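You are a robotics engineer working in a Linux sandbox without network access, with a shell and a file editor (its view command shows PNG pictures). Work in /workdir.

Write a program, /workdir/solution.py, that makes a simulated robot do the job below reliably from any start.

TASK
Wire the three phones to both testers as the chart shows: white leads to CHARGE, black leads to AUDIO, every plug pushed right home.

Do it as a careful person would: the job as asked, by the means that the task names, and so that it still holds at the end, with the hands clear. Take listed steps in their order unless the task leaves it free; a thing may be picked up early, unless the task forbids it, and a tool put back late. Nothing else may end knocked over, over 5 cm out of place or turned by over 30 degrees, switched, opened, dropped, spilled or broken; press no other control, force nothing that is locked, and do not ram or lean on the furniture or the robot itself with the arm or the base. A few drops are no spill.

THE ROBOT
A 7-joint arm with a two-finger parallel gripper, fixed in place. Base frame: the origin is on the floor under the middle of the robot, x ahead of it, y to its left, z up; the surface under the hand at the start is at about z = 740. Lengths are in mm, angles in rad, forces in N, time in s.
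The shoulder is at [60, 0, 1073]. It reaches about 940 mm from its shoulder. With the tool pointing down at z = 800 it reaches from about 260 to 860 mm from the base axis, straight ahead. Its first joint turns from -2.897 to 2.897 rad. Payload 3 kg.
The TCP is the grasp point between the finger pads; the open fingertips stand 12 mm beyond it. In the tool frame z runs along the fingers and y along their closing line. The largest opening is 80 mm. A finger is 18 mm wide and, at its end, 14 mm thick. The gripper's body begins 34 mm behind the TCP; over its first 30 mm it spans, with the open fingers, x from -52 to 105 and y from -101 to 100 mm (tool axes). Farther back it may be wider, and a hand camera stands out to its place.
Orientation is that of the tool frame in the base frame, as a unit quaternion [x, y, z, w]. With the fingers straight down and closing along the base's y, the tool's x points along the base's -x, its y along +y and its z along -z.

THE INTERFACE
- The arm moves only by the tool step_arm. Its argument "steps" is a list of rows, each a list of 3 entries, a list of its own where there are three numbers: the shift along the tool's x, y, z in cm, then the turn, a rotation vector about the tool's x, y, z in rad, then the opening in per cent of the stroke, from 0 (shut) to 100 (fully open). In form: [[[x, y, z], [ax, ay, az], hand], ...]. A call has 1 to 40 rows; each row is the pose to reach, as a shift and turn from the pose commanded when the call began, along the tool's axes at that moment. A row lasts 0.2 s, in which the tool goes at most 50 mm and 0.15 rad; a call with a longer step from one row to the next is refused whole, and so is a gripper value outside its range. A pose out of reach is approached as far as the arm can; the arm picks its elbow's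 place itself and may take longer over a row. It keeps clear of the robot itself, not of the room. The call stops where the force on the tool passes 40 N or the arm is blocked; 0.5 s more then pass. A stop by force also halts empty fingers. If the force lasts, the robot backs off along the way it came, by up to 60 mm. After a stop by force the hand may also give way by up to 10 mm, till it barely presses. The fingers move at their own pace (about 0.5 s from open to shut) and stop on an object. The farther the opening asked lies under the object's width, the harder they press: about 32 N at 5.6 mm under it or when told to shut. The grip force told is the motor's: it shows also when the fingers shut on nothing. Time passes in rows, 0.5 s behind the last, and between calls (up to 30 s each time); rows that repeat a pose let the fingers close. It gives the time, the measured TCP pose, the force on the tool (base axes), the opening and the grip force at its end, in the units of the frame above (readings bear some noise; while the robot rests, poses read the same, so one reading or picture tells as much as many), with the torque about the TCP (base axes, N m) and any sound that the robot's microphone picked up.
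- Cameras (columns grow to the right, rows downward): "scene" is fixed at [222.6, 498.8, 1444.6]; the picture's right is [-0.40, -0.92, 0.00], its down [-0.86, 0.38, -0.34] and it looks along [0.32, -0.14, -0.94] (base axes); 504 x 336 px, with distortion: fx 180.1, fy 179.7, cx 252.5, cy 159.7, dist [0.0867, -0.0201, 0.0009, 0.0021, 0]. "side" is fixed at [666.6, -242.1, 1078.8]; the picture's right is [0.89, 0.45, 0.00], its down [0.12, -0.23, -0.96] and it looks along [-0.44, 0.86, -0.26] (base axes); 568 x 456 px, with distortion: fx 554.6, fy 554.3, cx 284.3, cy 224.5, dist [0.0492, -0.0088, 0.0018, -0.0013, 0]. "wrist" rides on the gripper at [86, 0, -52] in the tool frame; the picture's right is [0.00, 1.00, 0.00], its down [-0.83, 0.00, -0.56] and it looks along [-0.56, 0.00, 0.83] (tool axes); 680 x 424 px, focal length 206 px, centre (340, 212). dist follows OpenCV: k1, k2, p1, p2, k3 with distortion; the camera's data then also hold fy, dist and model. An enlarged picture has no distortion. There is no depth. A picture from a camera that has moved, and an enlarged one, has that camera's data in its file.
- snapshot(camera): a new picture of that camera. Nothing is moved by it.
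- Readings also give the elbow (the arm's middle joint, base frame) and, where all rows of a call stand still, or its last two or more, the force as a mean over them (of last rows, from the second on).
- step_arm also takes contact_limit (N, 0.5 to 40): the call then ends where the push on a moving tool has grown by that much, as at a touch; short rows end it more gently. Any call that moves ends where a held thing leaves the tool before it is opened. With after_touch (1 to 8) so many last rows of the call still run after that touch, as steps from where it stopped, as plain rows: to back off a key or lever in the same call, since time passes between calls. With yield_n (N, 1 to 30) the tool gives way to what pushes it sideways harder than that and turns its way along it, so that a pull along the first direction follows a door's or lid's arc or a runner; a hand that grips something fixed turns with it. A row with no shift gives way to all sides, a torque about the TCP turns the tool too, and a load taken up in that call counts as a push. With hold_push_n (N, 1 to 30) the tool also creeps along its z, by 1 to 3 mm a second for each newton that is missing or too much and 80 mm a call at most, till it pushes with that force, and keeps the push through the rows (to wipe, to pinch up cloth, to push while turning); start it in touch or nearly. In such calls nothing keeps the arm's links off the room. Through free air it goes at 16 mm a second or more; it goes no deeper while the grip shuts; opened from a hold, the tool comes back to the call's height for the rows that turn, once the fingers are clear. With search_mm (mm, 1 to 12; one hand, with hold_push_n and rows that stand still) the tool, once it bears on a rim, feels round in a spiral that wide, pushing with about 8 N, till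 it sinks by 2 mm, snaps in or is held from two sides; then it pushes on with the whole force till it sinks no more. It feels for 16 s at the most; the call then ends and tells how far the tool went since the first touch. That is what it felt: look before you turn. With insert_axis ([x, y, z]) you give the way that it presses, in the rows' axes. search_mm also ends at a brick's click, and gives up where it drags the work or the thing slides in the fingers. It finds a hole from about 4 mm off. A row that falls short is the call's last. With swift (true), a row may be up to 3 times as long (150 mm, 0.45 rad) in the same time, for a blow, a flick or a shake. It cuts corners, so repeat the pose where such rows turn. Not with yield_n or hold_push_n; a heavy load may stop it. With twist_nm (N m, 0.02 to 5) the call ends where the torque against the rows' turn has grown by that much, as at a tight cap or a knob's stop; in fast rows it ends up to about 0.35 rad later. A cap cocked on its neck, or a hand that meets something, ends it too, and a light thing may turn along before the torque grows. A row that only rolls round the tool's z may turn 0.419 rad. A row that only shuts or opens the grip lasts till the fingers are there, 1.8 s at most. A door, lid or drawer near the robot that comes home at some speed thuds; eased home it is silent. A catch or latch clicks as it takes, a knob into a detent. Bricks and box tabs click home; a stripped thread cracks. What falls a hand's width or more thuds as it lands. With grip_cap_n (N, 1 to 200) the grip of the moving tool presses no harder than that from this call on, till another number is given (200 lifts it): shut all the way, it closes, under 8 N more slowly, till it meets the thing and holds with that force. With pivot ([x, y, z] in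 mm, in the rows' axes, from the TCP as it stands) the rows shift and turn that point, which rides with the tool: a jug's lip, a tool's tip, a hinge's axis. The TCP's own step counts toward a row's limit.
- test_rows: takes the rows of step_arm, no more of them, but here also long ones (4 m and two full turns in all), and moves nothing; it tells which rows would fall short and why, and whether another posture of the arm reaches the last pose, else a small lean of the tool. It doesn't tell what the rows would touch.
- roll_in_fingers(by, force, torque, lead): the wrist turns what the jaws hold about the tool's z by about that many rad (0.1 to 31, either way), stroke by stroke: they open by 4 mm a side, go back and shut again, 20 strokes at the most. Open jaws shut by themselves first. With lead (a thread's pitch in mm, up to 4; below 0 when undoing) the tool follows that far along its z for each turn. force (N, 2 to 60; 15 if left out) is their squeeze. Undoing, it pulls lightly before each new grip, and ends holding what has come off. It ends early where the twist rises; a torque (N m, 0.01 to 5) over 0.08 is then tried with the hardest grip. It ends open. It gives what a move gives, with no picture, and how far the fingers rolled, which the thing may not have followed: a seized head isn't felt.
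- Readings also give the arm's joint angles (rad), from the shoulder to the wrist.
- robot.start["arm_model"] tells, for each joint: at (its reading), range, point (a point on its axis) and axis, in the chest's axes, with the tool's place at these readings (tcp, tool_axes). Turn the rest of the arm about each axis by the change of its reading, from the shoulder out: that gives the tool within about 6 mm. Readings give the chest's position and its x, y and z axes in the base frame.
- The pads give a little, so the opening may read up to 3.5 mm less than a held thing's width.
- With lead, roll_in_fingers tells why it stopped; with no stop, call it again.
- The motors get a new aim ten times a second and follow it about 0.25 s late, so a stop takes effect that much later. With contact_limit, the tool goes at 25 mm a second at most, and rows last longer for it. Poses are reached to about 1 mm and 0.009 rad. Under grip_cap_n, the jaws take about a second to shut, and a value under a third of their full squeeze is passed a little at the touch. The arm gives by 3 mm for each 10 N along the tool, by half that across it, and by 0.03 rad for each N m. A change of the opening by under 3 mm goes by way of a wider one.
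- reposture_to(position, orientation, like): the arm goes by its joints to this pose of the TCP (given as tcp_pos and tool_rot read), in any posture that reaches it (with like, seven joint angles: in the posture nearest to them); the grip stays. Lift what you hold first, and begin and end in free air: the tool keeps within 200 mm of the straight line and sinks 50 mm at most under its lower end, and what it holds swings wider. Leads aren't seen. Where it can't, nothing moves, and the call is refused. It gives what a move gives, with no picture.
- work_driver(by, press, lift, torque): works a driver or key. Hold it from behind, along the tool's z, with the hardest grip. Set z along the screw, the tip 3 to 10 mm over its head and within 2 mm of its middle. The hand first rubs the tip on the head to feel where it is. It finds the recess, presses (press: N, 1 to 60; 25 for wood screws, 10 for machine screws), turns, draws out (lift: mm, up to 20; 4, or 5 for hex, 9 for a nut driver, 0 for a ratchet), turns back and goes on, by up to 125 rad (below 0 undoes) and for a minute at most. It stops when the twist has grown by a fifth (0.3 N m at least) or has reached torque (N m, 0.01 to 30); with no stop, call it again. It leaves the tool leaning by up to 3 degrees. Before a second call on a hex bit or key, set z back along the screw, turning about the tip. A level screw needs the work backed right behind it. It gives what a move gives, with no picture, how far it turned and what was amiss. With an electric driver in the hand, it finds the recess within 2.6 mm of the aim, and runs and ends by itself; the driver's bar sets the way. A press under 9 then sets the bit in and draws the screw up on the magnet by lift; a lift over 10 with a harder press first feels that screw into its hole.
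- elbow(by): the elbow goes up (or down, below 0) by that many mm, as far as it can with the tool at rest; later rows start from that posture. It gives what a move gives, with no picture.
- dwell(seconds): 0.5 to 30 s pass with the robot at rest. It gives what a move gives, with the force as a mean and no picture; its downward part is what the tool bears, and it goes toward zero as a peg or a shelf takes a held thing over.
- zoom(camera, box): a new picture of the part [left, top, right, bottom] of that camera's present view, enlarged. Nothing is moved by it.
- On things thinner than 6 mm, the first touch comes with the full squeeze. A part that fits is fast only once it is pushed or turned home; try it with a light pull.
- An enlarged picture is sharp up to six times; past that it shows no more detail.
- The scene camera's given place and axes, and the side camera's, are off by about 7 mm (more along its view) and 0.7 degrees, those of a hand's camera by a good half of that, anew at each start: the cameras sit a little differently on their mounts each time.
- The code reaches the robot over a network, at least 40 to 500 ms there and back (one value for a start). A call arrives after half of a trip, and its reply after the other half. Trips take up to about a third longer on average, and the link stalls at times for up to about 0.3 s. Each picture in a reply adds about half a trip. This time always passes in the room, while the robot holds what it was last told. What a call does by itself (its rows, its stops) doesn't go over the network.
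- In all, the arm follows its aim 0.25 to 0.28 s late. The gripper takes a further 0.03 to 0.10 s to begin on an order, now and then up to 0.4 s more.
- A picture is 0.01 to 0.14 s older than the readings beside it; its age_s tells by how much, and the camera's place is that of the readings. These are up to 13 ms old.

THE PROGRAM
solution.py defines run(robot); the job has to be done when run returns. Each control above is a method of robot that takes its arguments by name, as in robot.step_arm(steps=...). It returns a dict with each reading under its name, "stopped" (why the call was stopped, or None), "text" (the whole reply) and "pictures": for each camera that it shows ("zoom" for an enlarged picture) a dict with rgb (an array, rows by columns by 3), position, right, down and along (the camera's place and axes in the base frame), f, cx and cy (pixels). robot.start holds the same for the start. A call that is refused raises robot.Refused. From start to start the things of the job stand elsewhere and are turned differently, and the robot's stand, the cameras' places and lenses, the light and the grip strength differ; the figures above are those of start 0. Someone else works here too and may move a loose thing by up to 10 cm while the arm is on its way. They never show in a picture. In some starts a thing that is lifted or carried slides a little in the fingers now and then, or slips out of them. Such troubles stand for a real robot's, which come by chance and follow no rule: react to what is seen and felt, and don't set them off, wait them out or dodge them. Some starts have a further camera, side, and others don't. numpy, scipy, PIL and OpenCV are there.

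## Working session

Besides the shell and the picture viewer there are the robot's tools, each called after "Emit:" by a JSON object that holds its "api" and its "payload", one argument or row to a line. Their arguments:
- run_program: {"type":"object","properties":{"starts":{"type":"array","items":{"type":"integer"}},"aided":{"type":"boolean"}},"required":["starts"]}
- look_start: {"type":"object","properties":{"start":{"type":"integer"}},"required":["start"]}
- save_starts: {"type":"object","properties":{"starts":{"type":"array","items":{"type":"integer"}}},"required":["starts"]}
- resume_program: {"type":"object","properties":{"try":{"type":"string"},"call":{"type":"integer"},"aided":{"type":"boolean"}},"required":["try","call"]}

Start 0 reads:
clock: 0.0
tcp_pos: [436.5, 271.9, 1042.5]
tool_rot: [0.0, 1.0, 0.0, 0.0]
force: [-0.8, 0.6, 0.2]
moment: [0.02, 0.0, -0.04]
finger_gap: 80.0
gripper_force: 0.0
joint angles: [0.614, -0.215, 0.01, 2.388, 0.003, 0.969, 0.623]
elbow: [70.4, 6.2, 1399.7]
chest position: [-0.0, 0.1, 1073.0]
chest axes: [[1.0, 0.0, 0.0], [0.0, 1.0, 0.0], [0.0, 0.0, 1.0]]
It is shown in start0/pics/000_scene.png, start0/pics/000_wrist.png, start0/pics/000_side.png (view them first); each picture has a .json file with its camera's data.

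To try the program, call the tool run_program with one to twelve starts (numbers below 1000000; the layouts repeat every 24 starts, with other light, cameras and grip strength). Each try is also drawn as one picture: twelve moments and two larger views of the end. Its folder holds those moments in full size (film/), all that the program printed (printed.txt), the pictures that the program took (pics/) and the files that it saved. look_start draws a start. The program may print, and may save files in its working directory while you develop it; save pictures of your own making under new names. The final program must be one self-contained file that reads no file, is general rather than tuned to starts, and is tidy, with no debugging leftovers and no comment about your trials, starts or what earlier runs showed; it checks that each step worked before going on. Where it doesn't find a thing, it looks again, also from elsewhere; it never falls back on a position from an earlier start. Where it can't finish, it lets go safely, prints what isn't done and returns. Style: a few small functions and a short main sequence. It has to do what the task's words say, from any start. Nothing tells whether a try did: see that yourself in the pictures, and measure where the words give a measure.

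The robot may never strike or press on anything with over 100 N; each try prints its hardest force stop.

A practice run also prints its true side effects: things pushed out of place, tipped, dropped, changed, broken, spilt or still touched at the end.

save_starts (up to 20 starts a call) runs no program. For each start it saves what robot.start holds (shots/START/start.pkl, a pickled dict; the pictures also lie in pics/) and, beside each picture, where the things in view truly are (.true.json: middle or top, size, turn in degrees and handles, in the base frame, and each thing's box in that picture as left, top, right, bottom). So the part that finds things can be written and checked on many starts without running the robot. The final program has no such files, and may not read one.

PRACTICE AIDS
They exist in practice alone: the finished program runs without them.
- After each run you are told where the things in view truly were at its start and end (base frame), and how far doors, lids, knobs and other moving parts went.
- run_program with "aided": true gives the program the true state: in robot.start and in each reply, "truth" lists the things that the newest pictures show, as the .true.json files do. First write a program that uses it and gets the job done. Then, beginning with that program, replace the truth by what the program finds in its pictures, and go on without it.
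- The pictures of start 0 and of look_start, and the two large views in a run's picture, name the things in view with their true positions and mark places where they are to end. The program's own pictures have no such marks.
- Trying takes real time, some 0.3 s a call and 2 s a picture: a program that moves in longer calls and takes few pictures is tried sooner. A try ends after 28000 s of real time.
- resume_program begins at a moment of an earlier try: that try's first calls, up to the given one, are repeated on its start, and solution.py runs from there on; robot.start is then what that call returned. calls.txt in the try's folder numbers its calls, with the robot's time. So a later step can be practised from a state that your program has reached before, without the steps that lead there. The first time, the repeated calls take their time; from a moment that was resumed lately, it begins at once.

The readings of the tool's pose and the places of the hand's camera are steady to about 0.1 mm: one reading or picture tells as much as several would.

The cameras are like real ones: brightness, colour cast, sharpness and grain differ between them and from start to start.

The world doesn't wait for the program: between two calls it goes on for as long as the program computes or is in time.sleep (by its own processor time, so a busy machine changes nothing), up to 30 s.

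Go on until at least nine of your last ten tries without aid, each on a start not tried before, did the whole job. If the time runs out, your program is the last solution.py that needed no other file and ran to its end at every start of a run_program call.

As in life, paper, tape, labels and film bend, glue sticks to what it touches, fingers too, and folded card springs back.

```bash
cd /workdir; ls -laR . | head -50; for f in start0/pics/*.json; do echo $f; cat $f; echo; done; nproc; free -g
```

```text
.:
total 16
drwxr-xr-x  4 agent agent 4096 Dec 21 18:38 .
drwxr-xr-x 22 root  root  4096 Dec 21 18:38 ..
drwxr-xr-x  2 agent agent 4096 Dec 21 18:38 pics
drwxr-xr-x  3 agent agent 4096 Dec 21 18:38 start0

./pics:
total 8
drwxr-xr-x 2 agent agent 4096 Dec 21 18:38 .
drwxr-xr-x 4 agent agent 4096 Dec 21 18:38 ..

./start0:
total 12
drwxr-xr-x 3 agent agent 4096 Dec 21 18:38 .
drwxr-xr-x 4 agent agent 4096 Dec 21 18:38 ..
drwxr-xr-x 2 agent agent 4096 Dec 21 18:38 pics

./start0/pics:
total 1040
drwxr-xr-x 2 agent agent   4096 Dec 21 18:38 .
drwxr-xr-x 3 agent agent   4096 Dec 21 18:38 ..
-rw-r--r-- 1 agent agent    275 Jan  1  1970 000_scene.json
-rw-r--r-- 1 agent agent 258700 Jan  1  1970 000_scene.png
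-rw-r--r-- 1 agent agent    274 Jan  1  1970 000_side.json
-rw-r--r-- 1 agent agent 352386 Jan  1  1970 000_side.png
-rw-r--r-- 1 agent agent    190 Jan  1  1970 000_wrist.json
-rw-r--r-- 1 agent agent 422913 Jan  1  1970 000_wrist.png
start0/pics/000_scene.json
{"position": [222.6, 498.8, 1444.6], "right": [-0.4023, -0.9155, 0.0], "down": [-0.8595, 0.3777, -0.3444], "along": [0.3153, -0.1385, -0.9388], "f": 180.1, "cx": 252.5, "cy": 159.7, "fy": 179.7, "dist": [0.0867, -0.0201, 0.0009, 0.0021, 0], "model": "radial", "age_s": 0.103}
start0/pics/000_side.json
{"position": [666.6, -242.1, 1078.8], "right": [0.8923, 0.4515, 0.0], "down": [0.1186, -0.2343, -0.9649], "along": [-0.4357, 0.861, -0.2626], "f": 554.6, "cx": 284.3, "cy": 224.5, "fy": 554.3, "dist": [0.0492, -0.0088, 0.0018, -0.0013, 0], "model": "radial", "age_s": 0.076}
start0/pics/000_wrist.json
{"position": [349.9, 271.4, 1094.7], "right": [0.0, 1.0, 0.0003], "down": [0.8265, -0.0002, 0.5631], "along": [0.5631, 0.0002, -0.8265], "f": 205.9, "cx": 340.0, "cy": 212.0, "age_s": 0.047}
2
               total        used        free      shared  buff/cache   available
Mem:               3           0           3           0           0           3
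Swap:              0           0           0
```

View /workdir/start0/pics/000_scene.png

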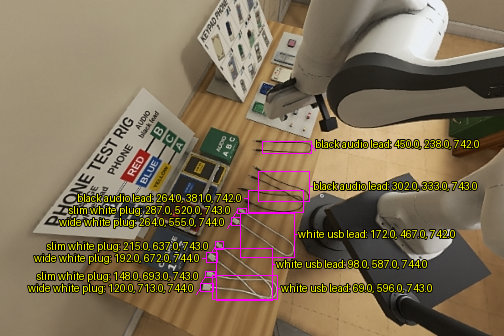

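View /workdir/start0/pics/000_wrist.png

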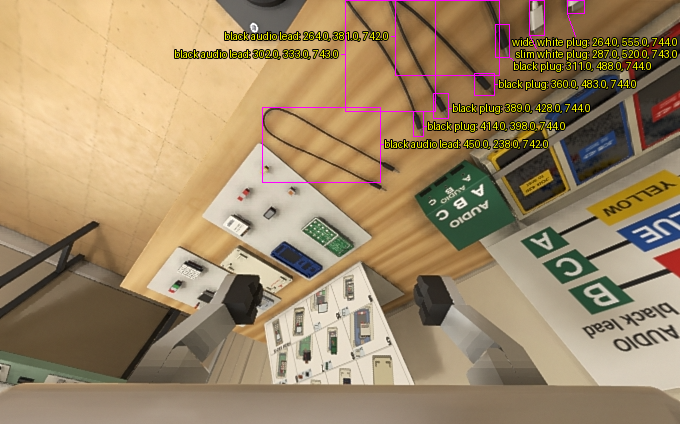

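View /workdir/start0/pics/000_side.png

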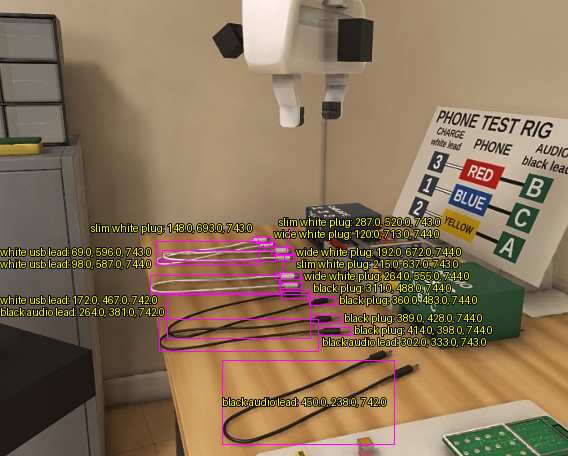

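Emit:
{"api": "save_starts", "payload": {
  "starts": [0,1,2,3,4,5,6,7,8,9,10,11]
}}

```text
shots/0: start.pkl, pics/000_scene.true.json, pics/000_wrist.true.json, pics/000_side.true.json
shots/1: start.pkl, pics/000_scene.true.json, pics/000_wrist.true.json, pics/000_side.true.json
shots/2: start.pkl, pics/000_scene.true.json, pics/000_wrist.true.json, pics/000_side.true.json
shots/3: start.pkl, pics/000_scene.true.json, pics/000_wrist.true.json, pics/000_side.true.json
shots/4: start.pkl, pics/000_scene.true.json, pics/000_wrist.true.json, pics/000_side.true.json
shots/5: start.pkl, pics/000_scene.true.json, pics/000_wrist.true.json, pics/000_side.true.json
shots/6: start.pkl, pics/000_scene.true.json, pics/000_wrist.true.json, pics/000_side.true.json
shots/7: start.pkl, pics/000_scene.true.json, pics/000_wrist.true.json, pics/000_side.true.json
shots/8: start.pkl, pics/000_scene.true.json, pics/000_wrist.true.json, pics/000_side.true.json
shots/9: start.pkl, pics/000_scene.true.json, pics/000_wrist.true.json, pics/000_side.true.json
shots/10: start.pkl, pics/000_scene.true.json, pics/000_wrist.true.json, pics/000_side.true.json
shots/11: start.pkl, pics/000_scene.true.json, pics/000_wrist.true.json, pics/000_side.true.json
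```

Emit:
{"api": "look_start", "payload": {
  "start": 1
}}

```text
clock: 0.0
tcp_pos: [163.4, 377.8, 1057.7]
tool_rot: [0.0, 1.0, 0.0, 0.0]
force: [-0.3, -0.4, 0.5]
moment: [0.0, 0.0, 0.03]
finger_gap: 80.0
gripper_force: 0.1
joint angles: [1.283, -0.464, 0.019, 2.578, 0.01, 1.028, 1.295]
elbow: [39.5, -61.9, 1394.1]
chest position: [0.1, -0.1, 1073.1]
chest axes: [[1.0, 0.0, 0.0], [0.0, 1.0, 0.0], [0.0, 0.0, 1.0]]
pictures: runs/002_start1/pics/000_scene.png, runs/002_start1/pics/000_wrist.png, runs/002_start1/pics/000_side.png
```

```bash
cd /workdir; ls -R shots/0 runs; python3 -c "
import json,pickle
for c in ['scene','wrist','side']:
    print(c); d=json.load(open(f'shots/0/pics/000_{c}.true.json'))
    for t in (d if isinstance(d,list) else d.items()): print(t)
s=pickle.load(open('shots/0/start.pkl','rb'))
for k,v in s.items():
    if k!='pictures': print(k,v)
for k,v in s['pictures'].items(): print(k,{a:(b.shape if a=='rgb' else b) for a,b in v.items()})
"; python3 --version; pip list 2>/dev/null
```

```text
runs:
002_start1

runs/002_start1:
pics

runs/002_start1/pics:
000_scene.json
000_scene.png
000_side.json
000_side.png
000_wrist.json
000_wrist.png

shots/0:
pics
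start.pkl

shots/0/pics:
000_scene.json
000_scene.png
000_scene.true.json
000_side.json
000_side.png
000_side.true.json
000_wrist.json
000_wrist.png
000_wrist.true.json
scene
('time_s', 0.0)
('things', [{'name': 'white usb lead', 'centre': [69.0, 596.0, 743.0], 'corners': [[138.0, 680.0, 743.0], [111.0, 697.0, 744.0], [8.0, 528.0, 742.0], [33.0, 509.0, 742.0]], 'top_z': 745.0, 'box': [212, 275, 277, 299]}, {'name': 'wide white plug', 'centre': [120.0, 713.0, 744.0], 'size': [16.0, 8.0, 41.0], 'yaw': -30.0, 'tilt': 90, 'foot_top_z': [740.0, 748.0], 'box': [200, 283, 213, 291]}, {'name': 'slim white plug', 'centre': [148.0, 693.0, 743.0], 'size': [12.0, 6.0, 36.0], 'yaw': -37.0, 'tilt': 90, 'foot_top_z': [740.0, 746.0], 'box': [205, 271, 215, 277]}, {'name': 'white usb lead', 'centre': [98.0, 587.0, 744.0], 'corners': [[177.0, 661.0, 744.0], [13.0, 553.0, 744.0], [29.0, 525.0, 747.0], [201.0, 629.0, 743.0]], 'top_z': 747.0, 'box': [216, 248, 272, 300]}, {'name': 'wide white plug', 'centre': [192.0, 672.0, 744.0], 'size': [16.0, 8.0, 41.0], 'yaw': -56.0, 'tilt': 90, 'foot_top_z': [740.0, 748.0], 'box': [206, 252, 217, 262]}, {'name': 'slim white plug', 'centre': [215.0, 637.0, 743.0], 'size': [12.0, 6.0, 36.0], 'yaw': -58.0, 'tilt': 90, 'foot_top_z': [740.0, 746.0], 'box': [215, 241, 223, 249]}, {'name': 'white usb lead', 'centre': [172.0, 467.0, 742.0], 'corners': [[248.0, 544.0, 744.0], [88.0, 429.0, 742.0], [105.0, 402.0, 742.0], [274.0, 511.0, 743.0]], 'top_z': 744.0, 'box': [240, 213, 294, 257]}, {'name': 'wide white plug', 'centre': [264.0, 555.0, 744.0], 'size': [16.0, 8.0, 41.0], 'yaw': -56.0, 'tilt': 90, 'foot_top_z': [740.0, 748.0], 'box': [231, 217, 240, 225]}, {'name': 'slim white plug', 'centre': [287.0, 520.0, 743.0], 'size': [12.0, 6.0, 36.0], 'yaw': -56.0, 'tilt':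 90, 'foot_top_z': [740.0, 746.0], 'box': [237, 208, 246, 213]}, {'name': 'black audio lead', 'centre': [264.0, 381.0, 742.0], 'corners': [[348.0, 467.0, 744.0], [296.0, 475.0, 744.0], [208.0, 312.0, 742.0], [238.0, 293.0, 742.0]], 'top_z': 744.0, 'box': [248, 190, 303, 212]}, {'name': 'black plug', 'centre': [311.0, 488.0, 744.0], 'size': [8.0, 8.0, 44.0], 'yaw': -48.0, 'tilt': 90, 'foot_top_z': [740.0, 748.0]}, {'name': 'black plug', 'centre': [360.0, 483.0, 744.0], 'size': [8.0, 8.0, 44.0], 'yaw': -34.0, 'tilt': 90, 'foot_top_z': [740.0, 748.0]}, {'name': 'black audio lead', 'centre': [302.0, 333.0, 743.0], 'corners': [[374.0, 414.0, 744.0], [223.0, 282.0, 744.0], [241.0, 260.0, 742.0], [397.0, 388.0, 744.0]], 'top_z': 745.0, 'box': [258, 171, 309, 201]}, {'name': 'black plug', 'centre': [389.0, 428.0, 744.0], 'size': [8.0, 8.0, 44.0], 'yaw': -48.0, 'tilt': 90, 'foot_top_z': [740.0, 748.0]}, {'name': 'black plug', 'centre': [414.0, 398.0, 744.0], 'size': [8.0, 8.0, 44.0], 'yaw': -60.0, 'tilt': 90, 'foot_top_z': [740.0, 748.0]}, {'name': 'black audio lead', 'centre': [450.0, 238.0, 742.0], 'corners': [[517.0, 326.0, 744.0], [480.0, 345.0, 744.0], [395.0, 162.0, 742.0], [421.0, 149.0, 742.0]], 'top_z': 744.0, 'box': [262, 141, 311, 153]}])
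wrist
('time_s', 0.0)
('things', [{'name': 'white usb lead', 'centre': [69.0, 596.0, 743.0], 'corners': [[138.0, 680.0, 743.0], [111.0, 697.0, 744.0], [8.0, 528.0, 742.0], [33.0, 509.0, 742.0]], 'top_z': 745.0}, {'name': 'wide white plug', 'centre': [120.0, 713.0, 744.0], 'size': [16.0, 8.0, 41.0], 'yaw': -30.0, 'tilt': 90, 'foot_top_z': [740.0, 748.0]}, {'name': 'slim white plug', 'centre': [148.0, 693.0, 743.0], 'size': [12.0, 6.0, 36.0], 'yaw': -37.0, 'tilt': 90, 'foot_top_z': [740.0, 746.0]}, {'name': 'white usb lead', 'centre': [98.0, 587.0, 744.0], 'corners': [[177.0, 661.0, 744.0], [13.0, 553.0, 744.0], [29.0, 525.0, 747.0], [201.0, 629.0, 743.0]], 'top_z': 747.0}, {'name': 'wide white plug', 'centre': [192.0, 672.0, 744.0], 'size': [16.0, 8.0, 41.0], 'yaw': -56.0, 'tilt': 90, 'foot_top_z': [740.0, 748.0]}, {'name': 'slim white plug', 'centre': [215.0, 637.0, 743.0], 'size': [12.0, 6.0, 36.0], 'yaw': -58.0, 'tilt': 90, 'foot_top_z': [740.0, 746.0]}, {'name': 'white usb lead', 'centre': [172.0, 467.0, 742.0], 'corners': [[248.0, 544.0, 744.0], [88.0, 429.0, 742.0], [105.0, 402.0, 742.0], [274.0, 511.0, 743.0]], 'top_z': 744.0}, {'name': 'wide white plug', 'centre': [264.0, 555.0, 744.0], 'size': [16.0, 8.0, 41.0], 'yaw': -56.0, 'tilt': 90, 'foot_top_z': [740.0, 748.0], 'box': [567, 0, 584, 13]}, {'name': 'slim white plug', 'centre': [287.0, 520.0, 743.0], 'size': [12.0, 6.0, 36.0], 'yaw': -56.0, 'tilt': 90, 'foot_top_z': [740.0, 746.0], 'box': [529, 0, 544, 35]}, {'name': 'black audio lead', 'centre': [264.0, 381.0, 742.0], 'corners': [[348.0, 467.0, 744.0], [296.0, 475.0, 744.0], [208.0, 312.0, 742.0], [238.0, 293.0, 742.0]], 'top_z': 744.0, 'box': [395, 0, 499, 75]}, {'name': 'black plug', 'centre': [311.0, 488.0, 744.0], 'size': [8.0, 8.0, 44.0], 'yaw': -48.0, 'tilt':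 90, 'foot_top_z': [740.0, 748.0], 'box': [495, 24, 509, 57]}, {'name': 'black plug', 'centre': [360.0, 483.0, 744.0], 'size': [8.0, 8.0, 44.0], 'yaw': -34.0, 'tilt': 90, 'foot_top_z': [740.0, 748.0], 'box': [474, 73, 494, 95]}, {'name': 'black audio lead', 'centre': [302.0, 333.0, 743.0], 'corners': [[374.0, 414.0, 744.0], [223.0, 282.0, 744.0], [241.0, 260.0, 742.0], [397.0, 388.0, 744.0]], 'top_z': 745.0, 'box': [345, 0, 435, 111]}, {'name': 'black plug', 'centre': [389.0, 428.0, 744.0], 'size': [8.0, 8.0, 44.0], 'yaw': -48.0, 'tilt': 90, 'foot_top_z': [740.0, 748.0], 'box': [433, 93, 448, 118]}, {'name': 'black plug', 'centre': [414.0, 398.0, 744.0], 'size': [8.0, 8.0, 44.0], 'yaw': -60.0, 'tilt': 90, 'foot_top_z': [740.0, 748.0], 'box': [413, 111, 423, 136]}, {'name': 'black audio lead', 'centre': [450.0, 238.0, 742.0], 'corners': [[517.0, 326.0, 744.0], [480.0, 345.0, 744.0], [395.0, 162.0, 742.0], [421.0, 149.0, 742.0]], 'top_z': 744.0, 'box': [262, 107, 380, 182]}])
side
('time_s', 0.0)
('things', [{'name': 'white usb lead', 'centre': [69.0, 596.0, 743.0], 'corners': [[138.0, 680.0, 743.0], [111.0, 697.0, 744.0], [8.0, 528.0, 742.0], [33.0, 509.0, 742.0]], 'top_z': 745.0, 'box': [156, 241, 259, 265]}, {'name': 'wide white plug', 'centre': [120.0, 713.0, 744.0], 'size': [16.0, 8.0, 41.0], 'yaw': -30.0, 'tilt': 90, 'foot_top_z': [740.0, 748.0], 'box': [252, 237, 270, 243]}, {'name': 'slim white plug', 'centre': [148.0, 693.0, 743.0], 'size': [12.0, 6.0, 36.0], 'yaw': -37.0, 'tilt': 90, 'foot_top_z': [740.0, 746.0], 'box': [259, 242, 275, 247]}, {'name': 'white usb lead', 'centre': [98.0, 587.0, 744.0], 'corners': [[177.0, 661.0, 744.0], [13.0, 553.0, 744.0], [29.0, 525.0, 747.0], [201.0, 629.0, 743.0]], 'top_z': 747.0, 'box': [162, 250, 275, 261]}, {'name': 'wide white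 plug', 'centre': [192.0, 672.0, 744.0], 'size': [16.0, 8.0, 41.0], 'yaw': -56.0, 'tilt': 90, 'foot_top_z': [740.0, 748.0], 'box': [271, 247, 292, 254]}, {'name': 'slim white plug', 'centre': [215.0, 637.0, 743.0], 'size': [12.0, 6.0, 36.0], 'yaw': -58.0, 'tilt': 90, 'foot_top_z': [740.0, 746.0], 'box': [275, 255, 293, 260]}, {'name': 'white usb lead', 'centre': [172.0, 467.0, 742.0], 'corners': [[248.0, 544.0, 744.0], [88.0, 429.0, 742.0], [105.0, 402.0, 742.0], [274.0, 511.0, 743.0]], 'top_z': 744.0, 'box': [150, 275, 280, 293]}, {'name': 'wide white plug', 'centre': [264.0, 555.0, 744.0], 'size': [16.0, 8.0, 41.0], 'yaw': -56.0, 'tilt': 90, 'foot_top_z': [740.0, 748.0], 'box': [275, 272, 300, 279]}, {'name': 'slim white plug', 'centre': [287.0, 520.0, 743.0], 'size': [12.0, 6.0, 36.0], 'yaw': -56.0, 'tilt': 90, 'foot_top_z': [740.0, 746.0], 'box': [279, 282, 301, 288]}, {'name': 'black audio lead', 'centre': [264.0, 381.0, 742.0], 'corners': [[348.0, 467.0, 744.0], [296.0, 475.0, 744.0], [208.0, 312.0, 742.0], [238.0, 293.0, 742.0]], 'top_z': 744.0, 'box': [167, 294, 310, 338]}, {'name': 'black plug', 'centre': [311.0, 488.0, 744.0], 'size': [8.0, 8.0, 44.0], 'yaw': -48.0, 'tilt': 90, 'foot_top_z': [740.0, 748.0], 'box': [281, 291, 309, 298]}, {'name': 'black plug', 'centre': [360.0, 483.0, 744.0], 'size': [8.0, 8.0, 44.0], 'yaw': -34.0, 'tilt': 90, 'foot_top_z': [740.0, 748.0], 'box': [309, 297, 335, 305]}, {'name': 'black audio lead', 'centre': [302.0, 333.0, 743.0], 'corners': [[374.0, 414.0, 744.0], [223.0, 282.0, 744.0], [241.0, 260.0, 742.0], [397.0, 388.0, 744.0]], 'top_z': 745.0, 'box': [159, 319, 318, 351]}, {'name': 'black plug', 'centre': [389.0, 428.0, 744.0], 'size': [8.0, 8.0, 44.0], 'yaw': -48.0, 'tilt': 90, 'foot_top_z': [740.0, 748.0], 'box': [310, 315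, 340, 323]}, {'name': 'black plug', 'centre': [414.0, 398.0, 744.0], 'size': [8.0, 8.0, 44.0], 'yaw': -60.0, 'tilt': 90, 'foot_top_z': [740.0, 748.0], 'box': [318, 327, 350, 335]}, {'name': 'black audio lead', 'centre': [450.0, 238.0, 742.0], 'corners': [[517.0, 326.0, 744.0], [480.0, 345.0, 744.0], [395.0, 162.0, 742.0], [421.0, 149.0, 742.0]], 'top_z': 744.0, 'box': [222, 360, 394, 444]}])
stopped None
text clock: 0.0
tcp_pos: [436.5, 271.9, 1042.5]
tool_rot: [0.0, 1.0, 0.0, 0.0]
force: [-0.8, 0.6, 0.2]
moment: [0.02, 0.0, -0.04]
finger_gap: 80.0
gripper_force: 0.0
joint angles: [0.614, -0.215, 0.01, 2.388, 0.003, 0.969, 0.623]
elbow: [70.4, 6.2, 1399.7]
chest position: [-0.0, 0.1, 1073.0]
chest axes: [[1.0, 0.0, 0.0], [0.0, 1.0, 0.0], [0.0, 0.0, 1.0]]
clock 0.0
tcp_pos [436.5, 271.9, 1042.5]
tool_rot [0.0, 1.0, 0.0, 0.0]
force [-0.8, 0.6, 0.2]
moment [0.02, 0.0, -0.04]
finger_gap 80.0
gripper_force 0.0
joint angles [0.614, -0.215, 0.01, 2.388, 0.003, 0.969, 0.623]
elbow [70.4, 6.2, 1399.7]
chest position [-0.0, 0.1, 1073.0]
chest axes [[1.0, 0.0, 0.0], [0.0, 1.0, 0.0], [0.0, 0.0, 1.0]]
arm_model {'at': [0.61366, -0.21485, 0.01117, 2.38796, 0.00279, 0.96831, 0.62291], 'range': [[-2.86234, 2.86234], [-1.72788, 1.72788], [-2.86234, 2.86234], [0.10472, 3.03687], [-2.86234, 2.86234], [-0.57596, 3.12414], [-3.64774, 2.07694]], 'point': [[60.0, 0.0, 0.0], [60.0, 0.0, 0.0], [4.9, -38.8, 308.7], [70.3, 8.4, 326.3], [365.1, 220.4, 176.7], [365.1, 220.4, 176.7], [436.6, 271.8, 69.7]], 'axis': [[0.0, 0.0, 1.0], [-0.5759, 0.8175, 0.0], [-0.1743, -0.1228, 0.977], [-0.5848, 0.8112, -0.0024], [0.6692, 0.4807, -0.5666], [-0.5834, 0.8122, 0.0], [0.0001, 0.0, -1.0]], 'slides': [False, False, False, False, False, False, False], 'tcp': [436.6, 271.8, -30.3], 'tool_axes': [[-1.0, 0.0, -0.0001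], [0.0, 1.0, 0.0], [0.0001, 0.0, -1.0]]}
scene {'position': array([ 222.6,  498.8, 1444.6]), 'right': array([-0.4023, -0.9155,  0.    ]), 'down': array([-0.8595,  0.3777, -0.3444]), 'along': array([ 0.3153, -0.1385, -0.9388]), 'f': 180.1, 'cx': 252.5, 'cy': 159.7, 'fy': 179.7, 'dist': array([ 0.0867, -0.0201,  0.0009,  0.0021,  0.    ]), 'model': 'radial', 'age_s': 0.103, 'rgb': (336, 504, 3)}
wrist {'position': array([ 349.9,  271.4, 1094.7]), 'right': array([0.e+00, 1.e+00, 3.e-04]), 'down': array([ 8.265e-01, -2.000e-04,  5.631e-01]), 'along': array([ 5.631e-01,  2.000e-04, -8.265e-01]), 'f': 205.9, 'cx': 340.0, 'cy': 212.0, 'age_s': 0.047, 'rgb': (424, 680, 3)}
side {'position': array([ 666.6, -242.1, 1078.8]), 'right': array([0.8923, 0.4515, 0.    ]), 'down': array([ 0.1186, -0.2343, -0.9649]), 'along': array([-0.4357,  0.861 , -0.2626]), 'f': 554.6, 'cx': 284.3, 'cy': 224.5, 'fy': 554.3, 'dist': array([ 0.0492, -0.0088,  0.0018, -0.0013,  0.    ]), 'model': 'radial', 'age_s': 0.076, 'rgb': (456, 568, 3)}
Python 3.13.15
```

Emit:
{"api": "save_starts", "payload": {
  "starts": [12,13,14,15,16,17,18,19,20,21,22,23]
}}

```text
shots/12: start.pkl, pics/000_scene.true.json, pics/000_wrist.true.json, pics/000_side.true.json
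shots/13: start.pkl, pics/000_scene.true.json, pics/000_wrist.true.json, pics/000_side.true.json
shots/14: start.pkl, pics/000_scene.true.json, pics/000_wrist.true.json, pics/000_side.true.json
shots/15: start.pkl, pics/000_scene.true.json, pics/000_wrist.true.json, pics/000_side.true.json
shots/16: start.pkl, pics/000_scene.true.json, pics/000_wrist.true.json, pics/000_side.true.json
shots/17: start.pkl, pics/000_scene.true.json, pics/000_wrist.true.json, pics/000_side.true.json
shots/18: start.pkl, pics/000_scene.true.json, pics/000_wrist.true.json, pics/000_side.true.json
shots/19: start.pkl, pics/000_scene.true.json, pics/000_wrist.true.json, pics/000_side.true.json
shots/20: start.pkl, pics/000_scene.true.json, pics/000_wrist.true.json, pics/000_side.true.json
shots/21: start.pkl, pics/000_scene.true.json, pics/000_wrist.true.json, pics/000_side.true.json
shots/22: start.pkl, pics/000_scene.true.json, pics/000_wrist.true.json, pics/000_side.true.json
shots/23: start.pkl, pics/000_scene.true.json, pics/000_wrist.true.json, pics/000_side.true.json
```

```bash
cd /workdir; mkdir -p tmp; cat > tmp/m.py <<'E'
import pickle,numpy as np,cv2
from PIL import Image
S=[pickle.load(open(f'shots/{i}/start.pkl','rb')) for i in range(24)]
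for i,s in enumerate(S):
    print(i,s['tcp_pos'],s['tool_rot'],{k:(v['rgb'].shape[:2],round(v['f']),v['position'].tolist()) for k,v in s['pictures'].items()})
for cam in ['scene','wrist']:
  for p in range(2):
    ims=[cv2.resize(s['pictures'][cam]['rgb'],(600,400)) for s in S[p*12:p*12+12]]
    Image.fromarray(np.vstack([np.hstack(ims[r*3:r*3+3]) for r in range(4)])).save(f'tmp/{cam}{p}.png')
E
python3 tmp/m.py; python3 -c "import cv2,scipy,numpy;print(cv2.__version__,scipy.__version__,numpy.__version__)"; python3 -c "import torch" ; python3 -c "import sklearn"; python3 -c "import matplotlib"; which gcc g++ cc
```

```text
0 [436.5, 271.9, 1042.5] [0.0, 1.0, 0.0, 0.0] {'scene': ((336, 504), 180, [222.6, 498.8, 1444.6]), 'wrist': ((424, 680), 206, [349.9, 271.4, 1094.7]), 'side': ((456, 568), 555, [666.6, -242.1, 1078.8])}
1 [163.4, 377.8, 1057.7] [0.0, 1.0, 0.0, 0.0] {'scene': ((336, 504), 169, [223.8, 500.5, 1445.0]), 'wrist': ((424, 680), 206, [77.0, 377.8, 1109.8]), 'side': ((456, 568), 525, [550.5, -294.3, 1156.7])}
2 [434.9, 31.1, 1072.2] [0.0, 1.0, 0.0, 0.0] {'scene': ((336, 504), 242, [399.2, -643.6, 1447.2]), 'wrist': ((424, 680), 206, [348.8, 31.1, 1124.2]), 'side': ((456, 568), 547, [119.1, -569.4, 1213.9])}
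3 [404.5, 199.5, 1095.7] [0.0, 1.0, 0.0, 0.0] {'scene': ((336, 504), 186, [53.5, 498.7, 1445.0]), 'wrist': ((424, 680), 206, [317.7, 199.6, 1147.8]), 'side': ((456, 568), 553, [659.1, -200.3, 1116.9])}
4 [-50.7, 441.7, 993.8] [-0.001, 1.0, 0.0, -0.001] {'scene': ((336, 504), 206, [401.5, -642.7, 1448.8]), 'wrist': ((424, 680), 206, [-137.1, 441.5, 1046.0]), 'side': ((456, 568), 524, [604.0, -260.8, 1049.0])}
5 [487.0, 212.2, 1057.9] [0.0, 1.0, 0.0, 0.0] {'scene': ((336, 504), 271, [222.1, -493.0, 1448.6]), 'wrist': ((424, 680), 206, [400.8, 211.8, 1110.1]), 'side': ((456, 568), 551, [651.6, -217.8, 1210.3])}
6 [305.0, 469.7, 1098.8] [0.0, 1.0, 0.0, 0.0] {'scene': ((336, 504), 222, [402.7, -643.6, 1287.9]), 'wrist': ((424, 680), 206, [219.0, 469.3, 1150.9]), 'side': ((456, 568), 514, [522.7, -243.7, 1143.4])}
7 [134.4, 435.6, 1049.2] [0.0, 1.0, 0.0, 0.0] {'scene': ((336, 504), 232, [402.5, -642.5, 1450.3]), 'wrist': ((424, 680), 206, [48.4, 435.5, 1101.3]), 'side': ((456, 568), 520, [593.7, -444.6, 1138.6])}
8 [112.9, -414.5, 1082.4] [0.0, 1.0, 0.0, 0.0] {'scene': ((336, 504), 240, [397.4, -498.4, 1444.6]), 'wrist': ((424, 680), 206, [26.5, -414.2, 1134.6]), 'side': ((456, 568), 574, [-403.7, -727.6, 1094.3])}
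9 [76.9, 404.2, 1052.3] [-0.001, 1.0, 0.001, 0.0] {'scene': ((336, 504), 251, [395.0, -643.7, 1290.4]), 'wrist': ((424, 680), 206, [-9.8, 403.9, 1104.5]), 'side': ((456, 568), 508, [522.6, -232.4, 1224.5])}
10 [428.0, 343.9, 1009.9] [0.0, 1.0, 0.0, 0.0] {'scene': ((336, 504), 254, [53.1, 645.3, 1286.3]), 'wrist': ((424, 680), 206, [341.7, 343.7, 1062.2]), 'side': ((456, 568), 586, [712.2, -355.2, 1098.9])}
11 [502.4, -66.8, 1012.0] [0.0, 1.0, 0.0, 0.0] {'scene': ((336, 504), 272, [221.5, 643.4, 1287.5]), 'wrist': ((424, 680), 206, [416.2, -66.9, 1063.8]), 'side': ((456, 568), 518, [373.5, -594.0, 1155.4])}
12 [133.3, 411.6, 1033.8] [0.0, 1.0, 0.0, 0.0] {'scene': ((336, 504), 228, [216.5, -643.1, 1449.5]), 'wrist': ((424, 680), 206, [46.6, 411.6, 1085.8]), 'side': ((456, 568), 566, [758.3, -322.8, 1095.1])}
13 [305.4, 469.4, 1046.0] [0.0, 1.0, 0.0, 0.0] {'scene': ((336, 504), 256, [396.1, -644.6, 1447.5]), 'wrist': ((424, 680), 206, [218.9, 469.2, 1098.1]), 'side': ((456, 568), 529, [733.6, -246.4, 1236.0])}
14 [458.1, 196.5, 1034.5] [0.0, 1.0, 0.0, 0.0] {'scene': ((336, 504), 242, [396.5, -493.7, 1288.4]), 'wrist': ((424, 680), 206, [371.5, 196.6, 1086.8]), 'side': ((456, 568), 582, [391.0, -363.3, 1270.3])}
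15 [-21.4, 499.8, 1099.7] [0.0, 1.0, 0.0, 0.0] {'scene': ((336, 504), 206, [395.2, -644.2, 1449.0]), 'wrist': ((424, 680), 206, [-108.0, 499.8, 1151.6]), 'side': ((456, 568), 534, [546.3, -379.3, 1097.2])}
16 [297.6, 335.4, 995.6] [0.0, 1.0, 0.0, 0.0] {'scene': ((336, 504), 232, [225.0, -495.8, 1287.4]), 'wrist': ((424, 680), 206, [211.4, 335.6, 1047.6]), 'side': ((456, 568), 572, [356.1, -695.8, 1180.6])}
17 [331.5, 429.9, 1006.6] [0.0, 1.0, 0.0, 0.0] {'scene': ((336, 504), 264, [401.5, -492.4, 1289.8]), 'wrist': ((424, 680), 206, [244.8, 429.7, 1058.7]), 'side': ((456, 568), 523, [804.5, -231.1, 1049.6])}
18 [451.0, 68.8, 1005.0] [0.0, 1.0, 0.0, 0.0] {'scene': ((336, 504), 169, [222.2, 646.2, 1285.3]), 'wrist': ((424, 680), 206, [364.6, 68.6, 1057.0]), 'side': ((456, 568), 563, [859.6, -173.1, 1206.2])}
19 [-7.5, 448.6, 1056.9] [0.0, 1.0, 0.0, 0.0] {'scene': ((336, 504), 247, [52.5, 648.9, 1444.6]), 'wrist': ((424, 680), 206, [-94.0, 448.7, 1109.0]), 'side': ((456, 568), 612, [383.1, -407.6, 1042.8])}
20 [182.5, 350.0, 1065.2] [0.0, 1.0, 0.0, 0.0] {'scene': ((336, 504), 213, [398.7, -643.5, 1287.5]), 'wrist': ((424, 680), 206, [95.7, 349.7, 1117.0]), 'side': ((456, 568), 523, [528.1, -270.2, 1085.6])}
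21 [332.5, 402.3, 1098.2] [0.0, 1.0, 0.0, 0.0] {'scene': ((336, 504), 244, [53.1, 501.1, 1444.8]), 'wrist': ((424, 680), 206, [246.0, 402.2, 1150.3]), 'side': ((456, 568), 612, [318.1, -311.1, 1145.6])}
22 [364.1, -399.5, 1012.4] [0.0, 1.0, 0.0, 0.0] {'scene': ((336, 504), 191, [222.0, 642.2, 1291.0]), 'wrist': ((424, 680), 206, [277.7, -399.6, 1064.5]), 'side': ((456, 568), 552, [-247.9, -546.1, 1226.8])}
23 [49.2, 423.0, 996.1] [0.0, 1.0, 0.0, 0.0] {'scene': ((336, 504), 183, [404.0, -493.1, 1290.4]), 'wrist': ((424, 680), 206, [-37.5, 422.9, 1048.2]), 'side': ((456, 568), 562, [674.5, -113.0, 1252.3])}
4.12.0 1.16.1 2.3.5Traceback (most recent call last):
  File "<string>", line 1, in <module>
    import torch
ModuleNotFoundError: No module named 'torch'
Traceback (most recent call last):
  File "<string>", line 1, in <module>
    import sklearn
ModuleNotFoundError: No module named 'sklearn'
Traceback (most recent call last):
  File "<string>", line 1, in <module>
    import matplotlib
ModuleNotFoundError: No module named 'matplotlib'
which: no gcc in (/usr/local/sbin:/usr/local/bin:/usr/sbin:/usr/bin:/sbin:/bin)
which: no g++ in (/usr/local/sbin:/usr/local/bin:/usr/sbin:/usr/bin:/sbin:/bin)
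which: no cc in (/usr/local/sbin:/usr/local/bin:/usr/sbin:/usr/bin:/sbin:/bin)
```

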